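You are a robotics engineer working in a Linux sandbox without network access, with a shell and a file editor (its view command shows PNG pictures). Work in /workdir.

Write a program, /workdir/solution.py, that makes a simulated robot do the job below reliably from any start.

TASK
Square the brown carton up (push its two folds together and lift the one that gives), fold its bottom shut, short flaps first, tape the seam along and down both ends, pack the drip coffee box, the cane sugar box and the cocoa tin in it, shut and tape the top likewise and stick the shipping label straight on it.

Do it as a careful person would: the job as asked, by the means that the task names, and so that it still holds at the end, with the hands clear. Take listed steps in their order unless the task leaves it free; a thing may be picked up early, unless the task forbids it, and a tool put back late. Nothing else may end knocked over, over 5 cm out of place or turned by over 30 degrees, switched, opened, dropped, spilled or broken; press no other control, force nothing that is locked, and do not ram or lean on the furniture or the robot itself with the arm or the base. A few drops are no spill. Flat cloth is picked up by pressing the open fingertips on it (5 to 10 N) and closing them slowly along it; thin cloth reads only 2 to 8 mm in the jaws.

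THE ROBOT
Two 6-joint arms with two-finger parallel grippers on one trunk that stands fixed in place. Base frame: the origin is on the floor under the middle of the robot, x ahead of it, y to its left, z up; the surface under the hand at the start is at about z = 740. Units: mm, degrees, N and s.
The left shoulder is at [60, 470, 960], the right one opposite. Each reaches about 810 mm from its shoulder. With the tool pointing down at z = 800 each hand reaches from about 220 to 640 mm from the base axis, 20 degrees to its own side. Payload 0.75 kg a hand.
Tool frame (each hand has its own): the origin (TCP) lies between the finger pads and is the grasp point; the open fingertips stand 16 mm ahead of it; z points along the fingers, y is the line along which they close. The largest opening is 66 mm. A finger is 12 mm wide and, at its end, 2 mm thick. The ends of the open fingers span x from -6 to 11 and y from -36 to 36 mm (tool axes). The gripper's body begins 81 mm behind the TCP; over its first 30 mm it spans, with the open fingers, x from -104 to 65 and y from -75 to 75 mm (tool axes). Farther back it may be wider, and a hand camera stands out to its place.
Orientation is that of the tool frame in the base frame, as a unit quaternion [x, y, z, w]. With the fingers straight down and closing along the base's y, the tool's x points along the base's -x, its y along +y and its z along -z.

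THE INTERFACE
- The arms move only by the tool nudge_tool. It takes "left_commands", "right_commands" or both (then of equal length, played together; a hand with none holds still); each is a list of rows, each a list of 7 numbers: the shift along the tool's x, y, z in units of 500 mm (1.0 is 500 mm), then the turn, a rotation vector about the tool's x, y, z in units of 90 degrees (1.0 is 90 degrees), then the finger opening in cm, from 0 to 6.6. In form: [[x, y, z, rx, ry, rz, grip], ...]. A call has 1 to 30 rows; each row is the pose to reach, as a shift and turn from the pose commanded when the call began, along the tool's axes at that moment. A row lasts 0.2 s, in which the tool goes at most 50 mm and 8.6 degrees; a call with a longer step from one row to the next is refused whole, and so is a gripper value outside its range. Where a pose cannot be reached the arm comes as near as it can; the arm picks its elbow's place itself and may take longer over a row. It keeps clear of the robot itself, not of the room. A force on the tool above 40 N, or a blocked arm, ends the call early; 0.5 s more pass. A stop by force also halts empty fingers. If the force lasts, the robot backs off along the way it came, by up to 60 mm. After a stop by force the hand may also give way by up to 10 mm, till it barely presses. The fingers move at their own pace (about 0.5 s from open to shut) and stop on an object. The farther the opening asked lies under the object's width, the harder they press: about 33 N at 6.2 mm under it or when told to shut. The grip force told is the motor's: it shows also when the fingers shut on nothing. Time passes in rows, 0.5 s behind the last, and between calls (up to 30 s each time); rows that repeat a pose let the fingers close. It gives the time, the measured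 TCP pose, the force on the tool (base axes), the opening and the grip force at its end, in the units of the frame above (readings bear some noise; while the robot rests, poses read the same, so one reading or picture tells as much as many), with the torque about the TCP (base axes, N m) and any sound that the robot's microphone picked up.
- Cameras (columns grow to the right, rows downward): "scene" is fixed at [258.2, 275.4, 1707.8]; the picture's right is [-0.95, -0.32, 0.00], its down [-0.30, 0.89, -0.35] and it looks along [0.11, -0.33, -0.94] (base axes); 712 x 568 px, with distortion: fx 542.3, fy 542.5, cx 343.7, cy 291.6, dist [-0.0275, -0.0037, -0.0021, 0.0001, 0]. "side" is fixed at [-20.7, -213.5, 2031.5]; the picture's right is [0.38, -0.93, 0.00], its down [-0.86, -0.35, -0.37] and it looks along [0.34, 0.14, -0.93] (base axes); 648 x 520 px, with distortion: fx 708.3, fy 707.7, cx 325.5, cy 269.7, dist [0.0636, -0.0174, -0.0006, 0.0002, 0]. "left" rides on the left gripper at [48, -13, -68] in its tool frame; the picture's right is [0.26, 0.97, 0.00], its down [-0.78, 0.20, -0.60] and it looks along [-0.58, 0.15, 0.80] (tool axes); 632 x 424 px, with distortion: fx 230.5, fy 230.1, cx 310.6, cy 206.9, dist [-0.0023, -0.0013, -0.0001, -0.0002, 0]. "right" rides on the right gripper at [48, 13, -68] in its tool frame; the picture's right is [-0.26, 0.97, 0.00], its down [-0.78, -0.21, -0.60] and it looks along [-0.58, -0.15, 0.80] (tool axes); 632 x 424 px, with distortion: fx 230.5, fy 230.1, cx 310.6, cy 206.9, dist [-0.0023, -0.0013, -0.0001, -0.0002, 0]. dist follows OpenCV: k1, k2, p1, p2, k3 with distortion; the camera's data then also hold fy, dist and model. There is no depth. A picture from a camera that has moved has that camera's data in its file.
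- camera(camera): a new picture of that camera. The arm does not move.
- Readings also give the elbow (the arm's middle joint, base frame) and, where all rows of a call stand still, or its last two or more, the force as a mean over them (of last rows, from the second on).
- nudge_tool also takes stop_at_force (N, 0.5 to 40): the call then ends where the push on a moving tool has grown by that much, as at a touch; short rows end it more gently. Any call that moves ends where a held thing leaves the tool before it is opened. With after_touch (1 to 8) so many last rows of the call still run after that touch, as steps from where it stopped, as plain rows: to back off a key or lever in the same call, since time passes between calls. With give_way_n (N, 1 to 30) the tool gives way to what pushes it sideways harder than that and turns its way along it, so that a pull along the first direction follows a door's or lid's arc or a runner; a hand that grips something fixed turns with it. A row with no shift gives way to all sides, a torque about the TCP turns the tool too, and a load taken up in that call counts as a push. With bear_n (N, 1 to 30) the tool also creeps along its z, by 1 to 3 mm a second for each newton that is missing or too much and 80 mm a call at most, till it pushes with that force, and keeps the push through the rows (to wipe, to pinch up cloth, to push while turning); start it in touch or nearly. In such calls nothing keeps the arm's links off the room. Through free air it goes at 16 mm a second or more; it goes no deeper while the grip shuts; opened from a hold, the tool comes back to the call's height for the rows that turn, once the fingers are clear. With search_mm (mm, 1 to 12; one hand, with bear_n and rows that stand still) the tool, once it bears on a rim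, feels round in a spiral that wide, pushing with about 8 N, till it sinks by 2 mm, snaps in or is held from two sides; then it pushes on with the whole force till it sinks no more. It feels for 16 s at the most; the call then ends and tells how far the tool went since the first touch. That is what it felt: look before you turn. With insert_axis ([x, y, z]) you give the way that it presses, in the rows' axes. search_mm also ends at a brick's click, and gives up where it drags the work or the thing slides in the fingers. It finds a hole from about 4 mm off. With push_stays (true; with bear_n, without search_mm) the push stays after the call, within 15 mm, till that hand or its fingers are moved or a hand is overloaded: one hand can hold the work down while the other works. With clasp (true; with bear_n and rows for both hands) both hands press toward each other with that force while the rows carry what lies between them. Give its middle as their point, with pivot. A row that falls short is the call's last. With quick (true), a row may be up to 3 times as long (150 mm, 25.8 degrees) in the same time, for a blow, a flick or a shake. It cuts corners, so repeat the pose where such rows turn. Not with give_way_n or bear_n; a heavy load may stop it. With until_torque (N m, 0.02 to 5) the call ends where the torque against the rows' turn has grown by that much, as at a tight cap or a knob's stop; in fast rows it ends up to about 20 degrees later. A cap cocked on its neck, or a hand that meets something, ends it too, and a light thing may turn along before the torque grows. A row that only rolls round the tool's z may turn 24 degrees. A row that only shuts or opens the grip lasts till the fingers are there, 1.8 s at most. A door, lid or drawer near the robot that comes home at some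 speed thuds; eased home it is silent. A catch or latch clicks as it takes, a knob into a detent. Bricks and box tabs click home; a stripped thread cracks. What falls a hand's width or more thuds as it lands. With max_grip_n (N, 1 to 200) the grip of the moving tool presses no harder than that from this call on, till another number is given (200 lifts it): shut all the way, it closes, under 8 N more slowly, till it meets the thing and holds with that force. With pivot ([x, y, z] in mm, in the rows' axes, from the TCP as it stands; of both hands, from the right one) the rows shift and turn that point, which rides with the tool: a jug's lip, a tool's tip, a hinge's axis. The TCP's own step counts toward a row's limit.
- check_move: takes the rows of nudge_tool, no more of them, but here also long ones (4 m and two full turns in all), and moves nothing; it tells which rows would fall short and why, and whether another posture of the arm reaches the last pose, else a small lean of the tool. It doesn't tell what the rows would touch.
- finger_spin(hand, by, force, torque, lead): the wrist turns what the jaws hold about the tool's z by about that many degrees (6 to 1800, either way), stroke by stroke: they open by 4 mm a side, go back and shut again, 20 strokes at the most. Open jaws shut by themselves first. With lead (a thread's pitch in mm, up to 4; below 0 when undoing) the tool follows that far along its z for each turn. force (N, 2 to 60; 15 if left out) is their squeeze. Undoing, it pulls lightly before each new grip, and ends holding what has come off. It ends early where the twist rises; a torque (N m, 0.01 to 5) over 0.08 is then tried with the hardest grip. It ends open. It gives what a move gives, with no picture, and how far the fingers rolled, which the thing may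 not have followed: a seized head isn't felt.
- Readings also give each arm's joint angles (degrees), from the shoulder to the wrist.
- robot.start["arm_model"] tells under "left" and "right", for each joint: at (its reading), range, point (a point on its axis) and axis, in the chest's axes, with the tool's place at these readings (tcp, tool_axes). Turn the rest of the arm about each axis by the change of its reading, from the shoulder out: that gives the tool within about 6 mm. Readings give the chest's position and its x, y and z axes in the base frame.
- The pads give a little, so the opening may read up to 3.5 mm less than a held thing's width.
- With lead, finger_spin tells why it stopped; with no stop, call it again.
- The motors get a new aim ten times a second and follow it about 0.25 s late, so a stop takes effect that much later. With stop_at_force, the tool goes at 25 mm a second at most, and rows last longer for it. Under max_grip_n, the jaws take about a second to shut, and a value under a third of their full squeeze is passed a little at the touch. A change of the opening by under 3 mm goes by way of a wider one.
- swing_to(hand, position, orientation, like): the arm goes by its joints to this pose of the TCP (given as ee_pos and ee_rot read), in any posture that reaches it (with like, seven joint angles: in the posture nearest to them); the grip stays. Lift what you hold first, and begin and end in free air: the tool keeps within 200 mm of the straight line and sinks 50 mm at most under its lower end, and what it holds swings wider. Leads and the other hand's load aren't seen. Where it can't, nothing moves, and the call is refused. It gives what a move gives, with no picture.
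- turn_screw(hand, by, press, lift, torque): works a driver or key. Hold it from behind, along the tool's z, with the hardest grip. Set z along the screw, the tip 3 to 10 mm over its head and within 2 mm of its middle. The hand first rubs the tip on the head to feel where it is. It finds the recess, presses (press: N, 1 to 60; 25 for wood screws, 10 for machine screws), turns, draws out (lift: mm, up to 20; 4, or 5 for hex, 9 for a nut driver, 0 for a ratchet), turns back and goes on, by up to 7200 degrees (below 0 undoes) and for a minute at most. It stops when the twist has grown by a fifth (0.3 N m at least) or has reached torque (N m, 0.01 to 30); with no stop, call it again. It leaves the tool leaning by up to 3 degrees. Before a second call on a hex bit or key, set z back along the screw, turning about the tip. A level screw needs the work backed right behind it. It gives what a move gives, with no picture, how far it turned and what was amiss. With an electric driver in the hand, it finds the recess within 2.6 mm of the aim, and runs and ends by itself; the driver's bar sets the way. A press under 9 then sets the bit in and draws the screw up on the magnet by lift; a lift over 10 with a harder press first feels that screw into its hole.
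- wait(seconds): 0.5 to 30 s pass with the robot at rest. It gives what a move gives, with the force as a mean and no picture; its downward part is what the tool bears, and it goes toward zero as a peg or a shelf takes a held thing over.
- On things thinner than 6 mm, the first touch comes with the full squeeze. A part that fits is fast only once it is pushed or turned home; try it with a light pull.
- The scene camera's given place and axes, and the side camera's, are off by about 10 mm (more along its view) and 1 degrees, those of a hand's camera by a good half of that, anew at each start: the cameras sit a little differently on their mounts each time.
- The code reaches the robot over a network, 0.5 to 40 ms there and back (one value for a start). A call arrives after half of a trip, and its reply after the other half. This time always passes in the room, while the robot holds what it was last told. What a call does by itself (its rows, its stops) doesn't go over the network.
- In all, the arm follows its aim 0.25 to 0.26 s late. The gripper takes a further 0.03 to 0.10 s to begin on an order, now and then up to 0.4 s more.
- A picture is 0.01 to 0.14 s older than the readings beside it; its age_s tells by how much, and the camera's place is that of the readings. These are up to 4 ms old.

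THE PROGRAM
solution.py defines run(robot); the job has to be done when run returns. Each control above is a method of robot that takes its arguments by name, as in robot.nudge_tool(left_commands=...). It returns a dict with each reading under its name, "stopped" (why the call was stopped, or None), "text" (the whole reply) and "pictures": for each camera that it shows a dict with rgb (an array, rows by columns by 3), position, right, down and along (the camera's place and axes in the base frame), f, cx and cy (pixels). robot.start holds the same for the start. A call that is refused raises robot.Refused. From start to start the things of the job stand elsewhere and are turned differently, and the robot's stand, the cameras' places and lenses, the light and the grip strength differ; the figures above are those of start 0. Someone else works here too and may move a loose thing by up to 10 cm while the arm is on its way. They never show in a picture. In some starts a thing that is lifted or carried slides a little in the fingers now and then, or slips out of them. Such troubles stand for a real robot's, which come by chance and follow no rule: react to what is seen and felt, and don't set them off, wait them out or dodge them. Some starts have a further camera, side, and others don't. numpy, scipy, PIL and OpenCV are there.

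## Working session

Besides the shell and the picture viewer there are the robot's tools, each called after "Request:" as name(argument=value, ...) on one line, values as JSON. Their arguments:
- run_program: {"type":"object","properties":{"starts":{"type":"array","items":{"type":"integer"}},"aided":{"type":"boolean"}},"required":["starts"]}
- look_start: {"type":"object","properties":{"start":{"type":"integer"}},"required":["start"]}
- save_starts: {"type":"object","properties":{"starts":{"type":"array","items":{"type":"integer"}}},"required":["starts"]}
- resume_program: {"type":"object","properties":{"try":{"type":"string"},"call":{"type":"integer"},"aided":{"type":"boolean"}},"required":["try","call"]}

Start 0 reads:
time: 0.0
left_ee_pos: [368.5, 197.0, 975.5]
left_ee_rot: [0.0, 1.0, 0.007, -0.009]
left_contact_force: [-0.2, -0.5, 0.2]
left_ft_torque: [0.02, 0.0, -0.04]
left_finger_gap: 66.2
left_gripper_force: 0.0
left_joint angles: [41.5, 12.6, 0.0, 89.9, 0.0, 78.9, 41.4]
left_elbow: [153.1, 385.9, 1237.4]
right_ee_pos: [373.6, -185.1, 1006.6]
right_ee_rot: [-0.003, 1.0, -0.008, -0.008]
right_contact_force: [0.6, -0.9, 0.7]
right_ft_torque: [-0.01, 0.01, -0.02]
right_finger_gap: 66.1
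right_gripper_force: 0.0
right_joint angles: [42.3, 13.9, 0.0, 81.9, 0.0, 85.5, 41.9]
right_elbow: [158.0, -382.0, 1235.7]
chest position: [-0.0, 0.2, 960.1]
chest axes: [[1.0, 0.0, 0.0], [0.0, 1.0, 0.0], [0.0, 0.0, 1.0]]
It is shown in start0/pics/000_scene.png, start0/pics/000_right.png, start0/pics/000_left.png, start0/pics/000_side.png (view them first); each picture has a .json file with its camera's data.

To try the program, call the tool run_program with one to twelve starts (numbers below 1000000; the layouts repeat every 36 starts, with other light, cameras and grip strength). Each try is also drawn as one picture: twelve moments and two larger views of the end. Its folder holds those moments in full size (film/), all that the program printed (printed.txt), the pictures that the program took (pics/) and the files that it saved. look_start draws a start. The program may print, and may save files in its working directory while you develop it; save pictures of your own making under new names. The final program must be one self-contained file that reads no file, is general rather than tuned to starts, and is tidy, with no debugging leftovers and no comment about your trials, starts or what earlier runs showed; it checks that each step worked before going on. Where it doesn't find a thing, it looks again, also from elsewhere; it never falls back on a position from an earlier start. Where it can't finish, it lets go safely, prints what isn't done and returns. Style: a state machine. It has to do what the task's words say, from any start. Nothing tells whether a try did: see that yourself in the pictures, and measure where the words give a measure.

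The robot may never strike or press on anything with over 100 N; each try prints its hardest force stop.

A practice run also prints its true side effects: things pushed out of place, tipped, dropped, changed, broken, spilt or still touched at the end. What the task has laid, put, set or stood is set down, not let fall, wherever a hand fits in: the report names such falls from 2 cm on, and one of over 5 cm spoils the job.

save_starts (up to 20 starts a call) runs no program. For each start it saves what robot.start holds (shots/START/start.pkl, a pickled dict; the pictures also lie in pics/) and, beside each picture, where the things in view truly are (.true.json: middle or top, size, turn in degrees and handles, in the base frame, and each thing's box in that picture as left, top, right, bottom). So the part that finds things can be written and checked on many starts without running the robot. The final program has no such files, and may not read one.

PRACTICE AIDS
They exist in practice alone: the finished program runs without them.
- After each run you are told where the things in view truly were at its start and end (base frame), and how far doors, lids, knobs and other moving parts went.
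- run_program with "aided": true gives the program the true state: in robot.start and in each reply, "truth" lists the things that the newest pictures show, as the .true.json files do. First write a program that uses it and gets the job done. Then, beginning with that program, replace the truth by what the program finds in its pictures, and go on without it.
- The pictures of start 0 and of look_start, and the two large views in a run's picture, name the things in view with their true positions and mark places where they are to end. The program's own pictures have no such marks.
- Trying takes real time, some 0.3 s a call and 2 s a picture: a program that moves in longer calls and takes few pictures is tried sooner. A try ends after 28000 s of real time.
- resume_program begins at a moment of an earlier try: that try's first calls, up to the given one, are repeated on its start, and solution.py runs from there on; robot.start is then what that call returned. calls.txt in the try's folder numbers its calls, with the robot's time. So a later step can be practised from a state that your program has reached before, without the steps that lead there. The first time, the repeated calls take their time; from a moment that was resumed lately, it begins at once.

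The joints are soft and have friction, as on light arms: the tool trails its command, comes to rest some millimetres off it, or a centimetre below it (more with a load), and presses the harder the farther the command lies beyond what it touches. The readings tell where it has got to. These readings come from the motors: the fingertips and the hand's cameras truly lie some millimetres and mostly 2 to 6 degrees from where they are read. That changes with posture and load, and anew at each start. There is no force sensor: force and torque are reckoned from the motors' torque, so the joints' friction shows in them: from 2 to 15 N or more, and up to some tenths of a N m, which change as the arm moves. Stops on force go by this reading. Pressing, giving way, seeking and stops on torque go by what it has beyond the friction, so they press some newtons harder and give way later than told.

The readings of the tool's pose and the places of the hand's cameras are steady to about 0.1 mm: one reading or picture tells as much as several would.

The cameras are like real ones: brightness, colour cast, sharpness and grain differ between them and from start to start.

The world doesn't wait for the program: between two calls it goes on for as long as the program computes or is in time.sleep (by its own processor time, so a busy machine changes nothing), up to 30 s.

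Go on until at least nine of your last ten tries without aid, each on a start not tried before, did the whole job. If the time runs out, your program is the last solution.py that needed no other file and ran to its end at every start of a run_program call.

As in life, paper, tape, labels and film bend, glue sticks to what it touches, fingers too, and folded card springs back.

```bash
cd /workdir; ls -laR . | head -50; nproc; free -g; python3 -c "import sys, numpy, scipy, cv2, PIL; print(sys.version, numpy.__version__, scipy.__version__, cv2.__version__, PIL.__version__)"
```

```text
.:
total 16
drwxr-xr-x  4 agent agent 4096 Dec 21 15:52 .
drwxr-xr-x 22 root  root  4096 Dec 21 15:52 ..
drwxr-xr-x  2 agent agent 4096 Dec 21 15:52 pics
drwxr-xr-x  3 agent agent 4096 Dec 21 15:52 start0

./pics:
total 8
drwxr-xr-x 2 agent agent 4096 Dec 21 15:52 .
drwxr-xr-x 4 agent agent 4096 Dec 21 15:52 ..

./start0:
total 12
drwxr-xr-x 3 agent agent 4096 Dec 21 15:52 .
drwxr-xr-x 4 agent agent 4096 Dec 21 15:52 ..
drwxr-xr-x 2 agent agent 4096 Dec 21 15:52 pics

./start0/pics:
total 1648
drwxr-xr-x 2 agent agent   4096 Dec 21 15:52 .
drwxr-xr-x 3 agent agent   4096 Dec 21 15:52 ..
-rw-r--r-- 1 agent agent    274 Jan  1  1970 000_left.json
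-rw-r--r-- 1 agent agent 345702 Jan  1  1970 000_left.png
-rw-r--r-- 1 agent agent    279 Jan  1  1970 000_right.json
-rw-r--r-- 1 agent agent 344045 Jan  1  1970 000_right.png
-rw-r--r-- 1 agent agent    277 Jan  1  1970 000_scene.json
-rw-r--r-- 1 agent agent 510945 Jan  1  1970 000_scene.png
-rw-r--r-- 1 agent agent    276 Jan  1  1970 000_side.json
-rw-r--r-- 1 agent agent 455512 Jan  1  1970 000_side.png
2
               total        used        free      shared  buff/cache   available
Mem:               3           0           3           0           0           3
Swap:              0           0           0
3.13.15 (main, Aug  5 2026, 12:25:43) [GCC 15.3.0] 2.3.5 1.16.1 4.12.0 12.3.0
```

View /workdir/start0/pics/000_scene.png

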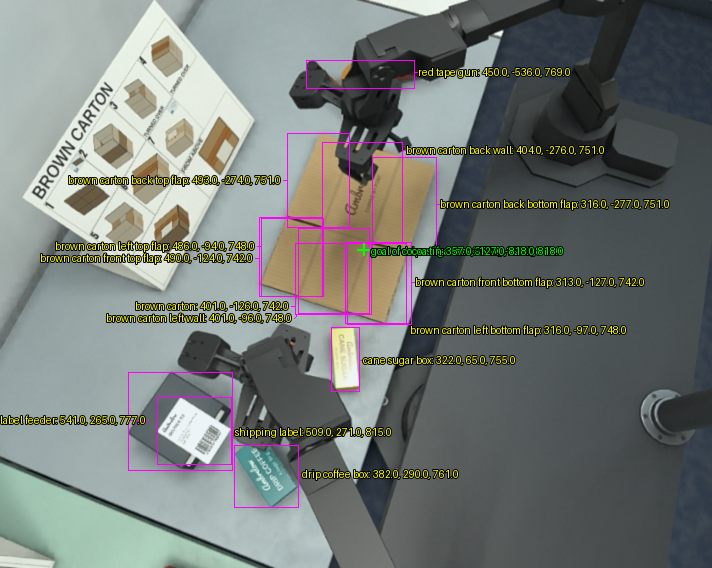

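View /workdir/start0/pics/000_side.png

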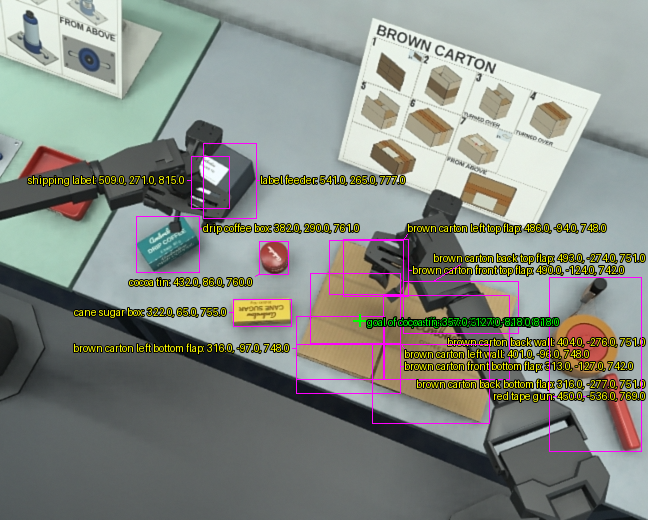

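View /workdir/start0/pics/000_left.png

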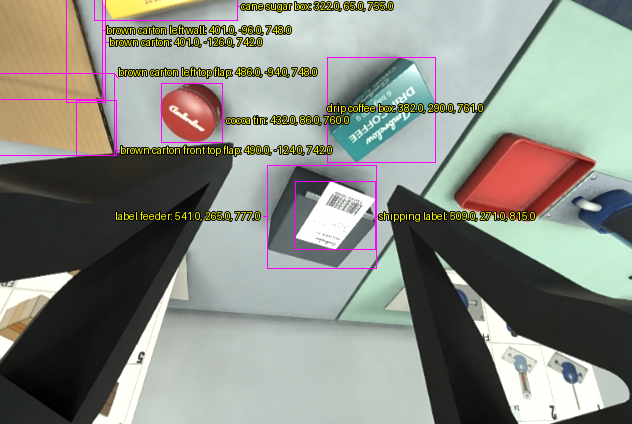

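View /workdir/start0/pics/000_right.png

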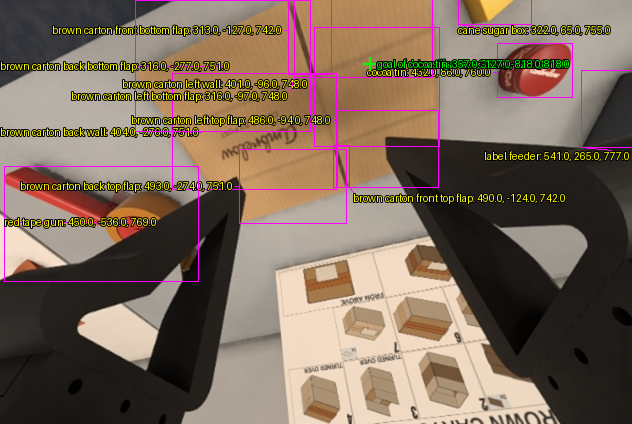

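Request:
save_starts(starts=[0,1,2,3,4,5,6,7,8,9,10,11,12,13,14,15,16,17,18,19])

```text
shots/0: start.pkl, pics/000_scene.true.json, pics/000_right.true.json, pics/000_left.true.json, pics/000_side.true.json
shots/1: start.pkl, pics/000_scene.true.json, pics/000_right.true.json, pics/000_left.true.json, pics/000_side.true.json
shots/2: start.pkl, pics/000_scene.true.json, pics/000_right.true.json, pics/000_left.true.json, pics/000_side.true.json
shots/3: start.pkl, pics/000_scene.true.json, pics/000_right.true.json, pics/000_left.true.json, pics/000_side.true.json
shots/4: start.pkl, pics/000_scene.true.json, pics/000_right.true.json, pics/000_left.true.json, pics/000_side.true.json
shots/5: start.pkl, pics/000_scene.true.json, pics/000_right.true.json, pics/000_left.true.json, pics/000_side.true.json
shots/6: start.pkl, pics/000_scene.true.json, pics/000_right.true.json, pics/000_left.true.json, pics/000_side.true.json
shots/7: start.pkl, pics/000_scene.true.json, pics/000_right.true.json, pics/000_left.true.json, pics/000_side.true.json
shots/8: start.pkl, pics/000_scene.true.json, pics/000_right.true.json, pics/000_left.true.json, pics/000_side.true.json
shots/9: start.pkl, pics/000_scene.true.json, pics/000_right.true.json, pics/000_left.true.json, pics/000_side.true.json
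shots/10: start.pkl, pics/000_scene.true.json, pics/000_right.true.json, pics/000_left.true.json, pics/000_side.true.json
shots/11: start.pkl, pics/000_scene.true.json, pics/000_right.true.json, pics/000_left.true.json, pics/000_side.true.json
shots/12: start.pkl, pics/000_scene.true.json, pics/000_right.true.json, pics/000_left.true.json, pics/000_side.true.json
shots/13: start.pkl, pics/000_scene.true.json, pics/000_right.true.json, pics/000_left.true.json, pics/000_side.true.json
shots/14: start.pkl, pics/000_scene.true.json, pics/000_right.true.json, pics/000_left.true.json, pics/000_side.true.json
shots/15: start.pkl, pics/000_scene.true.json, pics/000_right.true.json, pics/000_left.true.json, pics/000_side.true.json
shots/16: start.pkl, pics/000_scene.true.json, pics/000_right.true.json, pics/000_left.true.json, pics/000_side.true.json
shots/17: start.pkl, pics/000_scene.true.json, pics/000_right.true.json, pics/000_left.true.json, pics/000_side.true.json
shots/18: start.pkl, pics/000_scene.true.json, pics/000_right.true.json, pics/000_left.true.json, pics/000_side.true.json
shots/19: start.pkl, pics/000_scene.true.json, pics/000_right.true.json, pics/000_left.true.json, pics/000_side.true.json
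```

```bash
cd /workdir; cat start0/pics/*.json; ls -R shots | head -40
```

```text
{"position": [320.9, 183.6, 1043.4], "right": [-0.2543, 0.9669, 0.0194], "down": [0.7864, 0.1951, 0.5861], "along": [0.563, 0.1644, -0.81], "f": 230.5, "cx": 310.6, "cy": 206.9, "fy": 230.1, "dist": [-0.0023, -0.0013, -0.0001, -0.0002, 0], "model": "radial", "age_s": 0.125}{"position": [327.7, -171.5, 1075.6], "right": [0.2513, 0.9677, -0.0188], "down": [0.7866, -0.1928, 0.5866], "along": [0.564, -0.1622, -0.8097], "f": 230.5, "cx": 310.6, "cy": 206.9, "fy": 230.1, "dist": [-0.0023, -0.0013, -0.0001, -0.0002, 0], "model": "radial", "age_s": 0.117}{"position": [258.2, 275.4, 1707.8], "right": [-0.9473, -0.3204, 0.0], "down": [-0.3005, 0.8882, -0.3476], "along": [0.1114, -0.3293, -0.9376], "f": 542.3, "cx": 343.7, "cy": 291.6, "fy": 542.5, "dist": [-0.0275, -0.0037, -0.0021, 0.0001, 0], "model": "radial", "age_s": 0.124}{"position": [-20.7, -213.5, 2031.5], "right": [0.3756, -0.9268, 0.0], "down": [-0.8616, -0.3492, -0.3683], "along": [0.3413, 0.1383, -0.9297], "f": 708.3, "cx": 325.5, "cy": 269.7, "fy": 707.7, "dist": [0.0636, -0.0174, -0.0006, 0.0002, 0], "model": "radial", "age_s": 0.101}shots:
0
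1
10
11
12
13
14
15
16
17
18
19
2
3
4
5
6
7
8
9

shots/0:
pics
start.pkl

shots/0/pics:
000_left.json
000_left.png
000_left.true.json
000_right.json
000_right.png
000_right.true.json
000_scene.json
000_scene.png
000_scene.true.json
000_side.json
000_side.png
000_side.true.json
```

```bash
cd /workdir; cat shots/0/pics/000_scene.true.json; echo; cat shots/0/pics/000_side.true.json; echo; python3 -c "
import pickle
d=pickle.load(open('shots/0/start.pkl','rb'))
for k,v in d.items():
    if k=='pictures':
        for c,p in v.items(): print(c,{a:(b if a!='rgb' else b.shape) for a,b in p.items()})
    else: print(k,':',v)
"
```

```text
{"time_s": 0.0, "things": [{"name": "brown carton", "centre": [401.0, -126.0, 742.0], "size": [210.0, 101.0, 4.0], "yaw": -89.0, "tilt": 0, "foot_top_z": [740.0, 743.0], "box": [295, 243, 371, 314]}, {"name": "drip coffee box", "centre": [382.0, 290.0, 761.0], "size": [105.0, 52.0, 42.0], "yaw": -33.0, "tilt": 0, "foot_top_z": [740.0, 782.0], "box": [234, 445, 298, 507]}, {"name": "brown carton inside", "top": [357.0, -127.0, 818.0], "size": [198.0, 138.0], "yaw": -89.0}, {"name": "cane sugar box", "centre": [322.0, 65.0, 755.0], "size": [108.0, 42.0, 30.0], "yaw": 114.0, "tilt": 0, "foot_top_z": [740.0, 770.0], "box": [331, 327, 359, 391]}, {"name": "cocoa tin", "centre": [432.0, 86.0, 760.0], "size": [54.0, 54.0, 40.0], "yaw": 63.0, "tilt": 0, "foot_top_z": [740.0, 780.0]}, {"name": "shipping label", "centre": [509.0, 271.0, 815.0], "size": [64.0, 100.0, 0.0], "yaw": -101.0, "tilt": 0, "foot_top_z": [814.0, 816.0], "box": [157, 397, 231, 464]}, {"name": "label feeder", "centre": [541.0, 265.0, 777.0], "size": [120.0, 118.0, 75.0], "yaw": -101.0, "tilt": 0, "foot_top_z": [740.0, 815.0], "box": [128, 372, 232, 470]}, {"name": "brown carton back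 wall", "centre": [404.0, -276.0, 751.0], "moves": "turns", "axis": [-1.0, -0.02, 0.0], "pivot": [406.0, -381.0, 749.0], "now": 178.0, "shut_open": [90.0, 0.0], "box": [322, 142, 402, 243]}, {"name": "brown carton left wall", "centre": [401.0, -96.0, 748.0], "moves": "turns", "axis": [-1.0, -0.02, 0.0], "pivot": [402.0, -171.0, 749.0], "now": 2.0, "shut_open": [90.0, 0.0], "box": [298, 228, 369, 313]}, {"name": "brown carton front bottom flap", "centre": [313.0, -127.0, 742.0], "handles": [[282.0, -94.0, 742.0]], "moves": "turns", "axis": [-0.02, 1.0, 0.0], "pivot": [351.0, -127.0, 742.0], "now": 0.0, "shut_open": [90.0, 0.0], "box": [347, 242, 411, 324]}, {"name": "brown carton back bottom flap", "centre": [316.0, -277.0, 751.0], "handles": [[286.0, -312.0, 751.0]], "moves": "turns", "axis": [0.02, -1.0, 0.0], "pivot": [354.0, -277.0, 751.0], "now": 0.0, "shut_open": [90.0, 0.0], "box": [372, 157, 436, 252]}, {"name": "brown carton left bottom flap", "centre": [316.0, -97.0, 748.0], "handles": [[287.0, -122.0, 749.0]], "moves": "turns", "axis": [0.02, -1.0, 0.03], "pivot": [354.0, -97.0, 748.0], "now": 0.0, "shut_open": [90.0, 0.0], "box": [345, 243, 406, 323]}, {"name": "brown carton front top flap", "centre": [490.0, -124.0, 742.0], "handles": [[520.0, -123.0, 742.0]], "moves": "turns", "axis": [0.02, -1.0, 0.0], "pivot": [452.0, -125.0, 742.0], "now": 0.0, "shut_open": [90.0, 0.0], "box": [259, 217, 322, 296]}, {"name": "brown carton left top flap", "centre": [486.0, -94.0, 748.0], "handles": [[516.0, -93.0, 748.0]], "moves": "turns", "axis": [-0.02, 1.0, -0.03], "pivot": [448.0, -95.0, 748.0], "now": 0.0, "shut_open": [90.0, 0.0], "box": [261, 218, 323, 296]}, {"name": "brown carton back top flap", "centre": [493.0, -274.0, 751.0], "handles": [[523.0, -273.0, 751.0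]], "moves": "turns", "axis": [-0.02, 1.0, 0.0], "pivot": [455.0, -275.0, 751.0], "now": 0.0, "shut_open": [90.0, 0.0], "box": [287, 133, 349, 227]}, {"name": "red tape gun", "centre": [450.0, -536.0, 769.0], "size": [307.0, 125.0, 58.0], "yaw": 32.0, "tilt": 0, "foot_top_z": [740.0, 798.0], "handles": [[380.0, -600.0, 769.0]], "box": [306, 60, 414, 88]}]}
{"time_s": 0.0, "things": [{"name": "brown carton", "centre": [401.0, -126.0, 742.0], "size": [210.0, 101.0, 4.0], "yaw": -89.0, "tilt": 0, "foot_top_z": [740.0, 743.0]}, {"name": "drip coffee box", "centre": [382.0, 290.0, 761.0], "size": [105.0, 52.0, 42.0], "yaw": -33.0, "tilt": 0, "foot_top_z": [740.0, 782.0], "box": [136, 216, 199, 272]}, {"name": "brown carton inside", "top": [357.0, -127.0, 818.0], "size": [198.0, 138.0], "yaw": -89.0}, {"name": "cane sugar box", "centre": [322.0, 65.0, 755.0], "size": [108.0, 42.0, 30.0], "yaw": 114.0, "tilt": 0, "foot_top_z": [740.0, 770.0], "box": [233, 299, 291, 326]}, {"name": "cocoa tin", "centre": [432.0, 86.0, 760.0], "size": [54.0, 54.0, 40.0], "yaw": 63.0, "tilt": 0, "foot_top_z": [740.0, 780.0], "box": [259, 241, 288, 274]}, {"name": "shipping label", "centre": [509.0, 271.0, 815.0], "size": [64.0, 100.0, 0.0], "yaw": -101.0, "tilt": 0, "foot_top_z": [814.0, 816.0], "box": [191, 156, 229, 208]}, {"name": "label feeder", "centre": [541.0, 265.0, 777.0], "size": [120.0, 118.0, 75.0], "yaw": -101.0, "tilt": 0, "foot_top_z": [740.0, 815.0], "box": [203, 143, 256, 218]}, {"name": "brown carton back wall", "centre": [404.0, -276.0, 751.0], "moves": "turns", "axis": [-1.0, -0.02, 0.0], "pivot": [406.0, -381.0, 749.0], "now": 178.0, "shut_open": [90.0, 0.0], "box": [383, 295, 509, 379]}, {"name": "brown carton left wall", "centre": [401.0, -96.0, 748.0], "moves": "turns", "axis":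 [-1.0, -0.02, 0.0], "pivot": [402.0, -171.0, 749.0], "now": 2.0, "shut_open": [90.0, 0.0], "box": [310, 273, 400, 343]}, {"name": "brown carton front bottom flap", "centre": [313.0, -127.0, 742.0], "handles": [[282.0, -94.0, 742.0]], "moves": "turns", "axis": [-0.02, 1.0, 0.0], "pivot": [351.0, -127.0, 742.0], "now": 0.0, "shut_open": [90.0, 0.0], "box": [296, 344, 400, 393]}, {"name": "brown carton back bottom flap", "centre": [316.0, -277.0, 751.0], "handles": [[286.0, -312.0, 751.0]], "moves": "turns", "axis": [0.02, -1.0, 0.0], "pivot": [354.0, -277.0, 751.0], "now": 0.0, "shut_open": [90.0, 0.0], "box": [372, 344, 489, 423]}, {"name": "brown carton left bottom flap", "centre": [316.0, -97.0, 748.0], "handles": [[287.0, -122.0, 749.0]], "moves": "turns", "axis": [0.02, -1.0, 0.03], "pivot": [354.0, -97.0, 748.0], "now": 0.0, "shut_open": [90.0, 0.0], "box": [296, 316, 384, 379]}, {"name": "brown carton front top flap", "centre": [490.0, -124.0, 742.0], "handles": [[520.0, -123.0, 742.0]], "moves": "turns", "axis": [0.02, -1.0, 0.0], "pivot": [452.0, -125.0, 742.0], "now": 0.0, "shut_open": [90.0, 0.0], "box": [343, 239, 408, 296]}, {"name": "brown carton left top flap", "centre": [486.0, -94.0, 748.0], "handles": [[516.0, -93.0, 748.0]], "moves": "turns", "axis": [-0.02, 1.0, -0.03], "pivot": [448.0, -95.0, 748.0], "now": 0.0, "shut_open": [90.0, 0.0], "box": [329, 240, 403, 294]}, {"name": "brown carton back top flap", "centre": [493.0, -274.0, 751.0], "handles": [[523.0, -273.0, 751.0]], "moves": "turns", "axis": [-0.02, 1.0, 0.0], "pivot": [455.0, -275.0, 751.0], "now": 0.0, "shut_open": [90.0, 0.0], "box": [403, 281, 518, 333]}, {"name": "red tape gun", "centre": [450.0, -536.0, 769.0], "size": [307.0, 125.0, 58.0], "yaw": 32.0, "tilt": 0, "foot_top_z": [740.0,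 798.0], "handles": [[380.0, -600.0, 769.0]], "box": [549, 277, 641, 451]}]}
stopped : None
text : time: 0.0
left_ee_pos: [368.5, 197.0, 975.5]
left_ee_rot: [0.0, 1.0, 0.007, -0.009]
left_contact_force: [-0.2, -0.5, 0.2]
left_ft_torque: [0.02, 0.0, -0.04]
left_finger_gap: 66.2
left_gripper_force: 0.0
left_joint angles: [41.5, 12.6, 0.0, 89.9, 0.0, 78.9, 41.4]
left_elbow: [153.1, 385.9, 1237.4]
right_ee_pos: [373.6, -185.1, 1006.6]
right_ee_rot: [-0.003, 1.0, -0.008, -0.008]
right_contact_force: [0.6, -0.9, 0.7]
right_ft_torque: [-0.01, 0.01, -0.02]
right_finger_gap: 66.1
right_gripper_force: 0.0
right_joint angles: [42.3, 13.9, 0.0, 81.9, 0.0, 85.5, 41.9]
right_elbow: [158.0, -382.0, 1235.7]
chest position: [-0.0, 0.2, 960.1]
chest axes: [[1.0, 0.0, 0.0], [0.0, 1.0, 0.0], [0.0, 0.0, 1.0]]
time : 0.0
left_ee_pos : [368.5, 197.0, 975.5]
left_ee_rot : [0.0, 1.0, 0.007, -0.009]
left_contact_force : [-0.2, -0.5, 0.2]
left_ft_torque : [0.02, 0.0, -0.04]
left_finger_gap : 66.2
left_gripper_force : 0.0
left_joint angles : [41.5, 12.6, 0.0, 89.9, 0.0, 78.9, 41.4]
left_elbow : [153.1, 385.9, 1237.4]
right_ee_pos : [373.6, -185.1, 1006.6]
right_ee_rot : [-0.003, 1.0, -0.008, -0.008]
right_contact_force : [0.6, -0.9, 0.7]
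right_ft_torque : [-0.01, 0.01, -0.02]
right_finger_gap : 66.1
right_gripper_force : 0.0
right_joint angles : [42.3, 13.9, 0.0, 81.9, 0.0, 85.5, 41.9]
right_elbow : [158.0, -382.0, 1235.7]
chest position : [-0.0, 0.2, 960.1]
chest axes : [[1.0, 0.0, 0.0], [0.0, 1.0, 0.0], [0.0, 0.0, 1.0]]
scene {'position': array([ 258.2,  275.4, 1707.8]), 'right': array([-0.9473, -0.3204,  0.    ]), 'down': array([-0.3005,  0.8882, -0.3476]), 'along': array([ 0.1114, -0.3293, -0.9376]), 'f': 542.3, 'cx': 343.7, 'cy': 291.6, 'fy': 542.5, 'dist': array([-0.0275, -0.0037, -0.0021,  0.0001,  0.    ]), 'model': 'radial', 'age_s': 0.124, 'rgb': (568, 712, 3)}
right {'position': array([ 327.7, -171.5, 1075.6]), 'right': array([ 0.2513,  0.9677, -0.0188]), 'down': array([ 0.7866, -0.1928,  0.5866]), 'along': array([ 0.564 , -0.1622, -0.8097]), 'f': 230.5, 'cx': 310.6, 'cy': 206.9, 'fy': 230.1, 'dist': array([-0.0023, -0.0013, -0.0001, -0.0002,  0.    ]), 'model': 'radial', 'age_s': 0.117, 'rgb': (424, 632, 3)}
left {'position': array([ 320.9,  183.6, 1043.4]), 'right': array([-0.2543,  0.9669,  0.0194]), 'down': array([0.7864, 0.1951, 0.5861]), 'along': array([ 0.563 ,  0.1644, -0.81  ]), 'f': 230.5, 'cx': 310.6, 'cy': 206.9, 'fy': 230.1, 'dist': array([-0.0023, -0.0013, -0.0001, -0.0002,  0.    ]), 'model': 'radial', 'age_s': 0.125, 'rgb': (424, 632, 3)}
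side {'position': array([ -20.7, -213.5, 2031.5]), 'right': array([ 0.3756, -0.9268,  0.    ]), 'down': array([-0.8616, -0.3492, -0.3683]), 'along': array([ 0.3413,  0.1383, -0.9297]), 'f': 708.3, 'cx': 325.5, 'cy': 269.7, 'fy': 707.7, 'dist': array([ 0.0636, -0.0174, -0.0006,  0.0002,  0.    ]), 'model': 'radial', 'age_s': 0.101, 'rgb': (520, 648, 3)}
arm_model : {'left': {'at': [41.53, 12.59, 0.0, 89.85, 0.04, 78.88, 41.42], 'range': [[-175.0, 175.0], [-104.0, 70.0], [0.0, 0.0], [2.0, 178.0], [-175.0, 175.0], [-105.0, 126.0], [-175.0, 175.0]], 'point': [[60.0, 470.0, -48.0], [60.0, 470.0, 0.0], [60.0, 470.0, 0.0], [152.5, 388.1, 279.8], [298.7, 258.6, 236.7], [371.8, 193.9, 215.2], [369.9, 195.4, 110.5]], 'axis': [[0.0, 0.0, -1.0], [0.663, 0.7486, 0.0], [0.0, 0.0, 0.0], [0.663, 0.7486, 0.0], [-0.7311, 0.6474, 0.2154], [0.6629, 0.7487, -0.0006], [0.0177, -0.0148, 0.9997]], 'slides': [False, False, False, False, False, False, False], 'tcp': [368.3, 196.9, 15.5], 'tool_axes': [[-0.9999, 0.0008, 0.0169], [0.0011, 0.9999, 0.0148], [-0.0169, 0.0148, -0.9997]]}, 'right': {'at': [42.26, 13.91, 0.0, 81.93, -0.01, 85.48, 41.91], 'range': [[-175.0, 175.0], [-104.0, 70.0], [0.0, 0.0], [2.0, 178.0], [-175.0, 175.0], [-105.0, 126.0], [-175.0, 175.0]], 'point': [[60.0, -470.0, -48.0], [60.0, -470.0, 0.0], [60.0, -470.0, 0.0], [156.2, -382.6, 276.9], [303.4, -248.8, 256.5], [377.0, -181.9, 246.3], [375.3, -183.5, 141.6]], 'axis': [[0.0, 0.0, 1.0], [-0.6725, 0.7401, 0.0], [0.0, 0.0, 0.0], [-0.6725, 0.7401, 0.0], [0.7362, 0.6691, -0.1018], [-0.6726, 0.74, -0.0002], [-0.0169, -0.0157, -0.9997]], 'slides': [False, False, False, False, False, False, False], 'tcp': [373.7, -185.0, 46.6], 'tool_axes': [[-0.9999, -0.0053, 0.0162], [-0.0055, 0.9999, -0.0156], [-0.0161, -0.0157, -0.9997]]}}
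```

Request:
save_starts(starts=[20,21,22,23,24,25,26,27,28,29,30,31,32,33,34,35])

```text
shots/20: start.pkl, pics/000_scene.true.json, pics/000_right.true.json, pics/000_left.true.json, pics/000_side.true.json
shots/21: start.pkl, pics/000_scene.true.json, pics/000_right.true.json, pics/000_left.true.json, pics/000_side.true.json
shots/22: start.pkl, pics/000_scene.true.json, pics/000_right.true.json, pics/000_left.true.json, pics/000_side.true.json
shots/23: start.pkl, pics/000_scene.true.json, pics/000_right.true.json, pics/000_left.true.json, pics/000_side.true.json
shots/24: start.pkl, pics/000_scene.true.json, pics/000_right.true.json, pics/000_left.true.json, pics/000_side.true.json
shots/25: start.pkl, pics/000_scene.true.json, pics/000_right.true.json, pics/000_left.true.json, pics/000_side.true.json
shots/26: start.pkl, pics/000_scene.true.json, pics/000_right.true.json, pics/000_left.true.json, pics/000_side.true.json
shots/27: start.pkl, pics/000_scene.true.json, pics/000_right.true.json, pics/000_left.true.json, pics/000_side.true.json
shots/28: start.pkl, pics/000_scene.true.json, pics/000_right.true.json, pics/000_left.true.json, pics/000_side.true.json
shots/29: start.pkl, pics/000_scene.true.json, pics/000_right.true.json, pics/000_left.true.json, pics/000_side.true.json
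shots/30: start.pkl, pics/000_scene.true.json, pics/000_right.true.json, pics/000_left.true.json, pics/000_side.true.json
shots/31: start.pkl, pics/000_scene.true.json, pics/000_right.true.json, pics/000_left.true.json, pics/000_side.true.json
shots/32: start.pkl, pics/000_scene.true.json, pics/000_right.true.json, pics/000_left.true.json, pics/000_side.true.json
shots/33: start.pkl, pics/000_scene.true.json, pics/000_right.true.json, pics/000_left.true.json, pics/000_side.true.json
shots/34: start.pkl, pics/000_scene.true.json, pics/000_right.true.json, pics/000_left.true.json, pics/000_side.true.json
shots/35: start.pkl, pics/000_scene.true.json, pics/000_right.true.json, pics/000_left.true.json, pics/000_side.true.json
```

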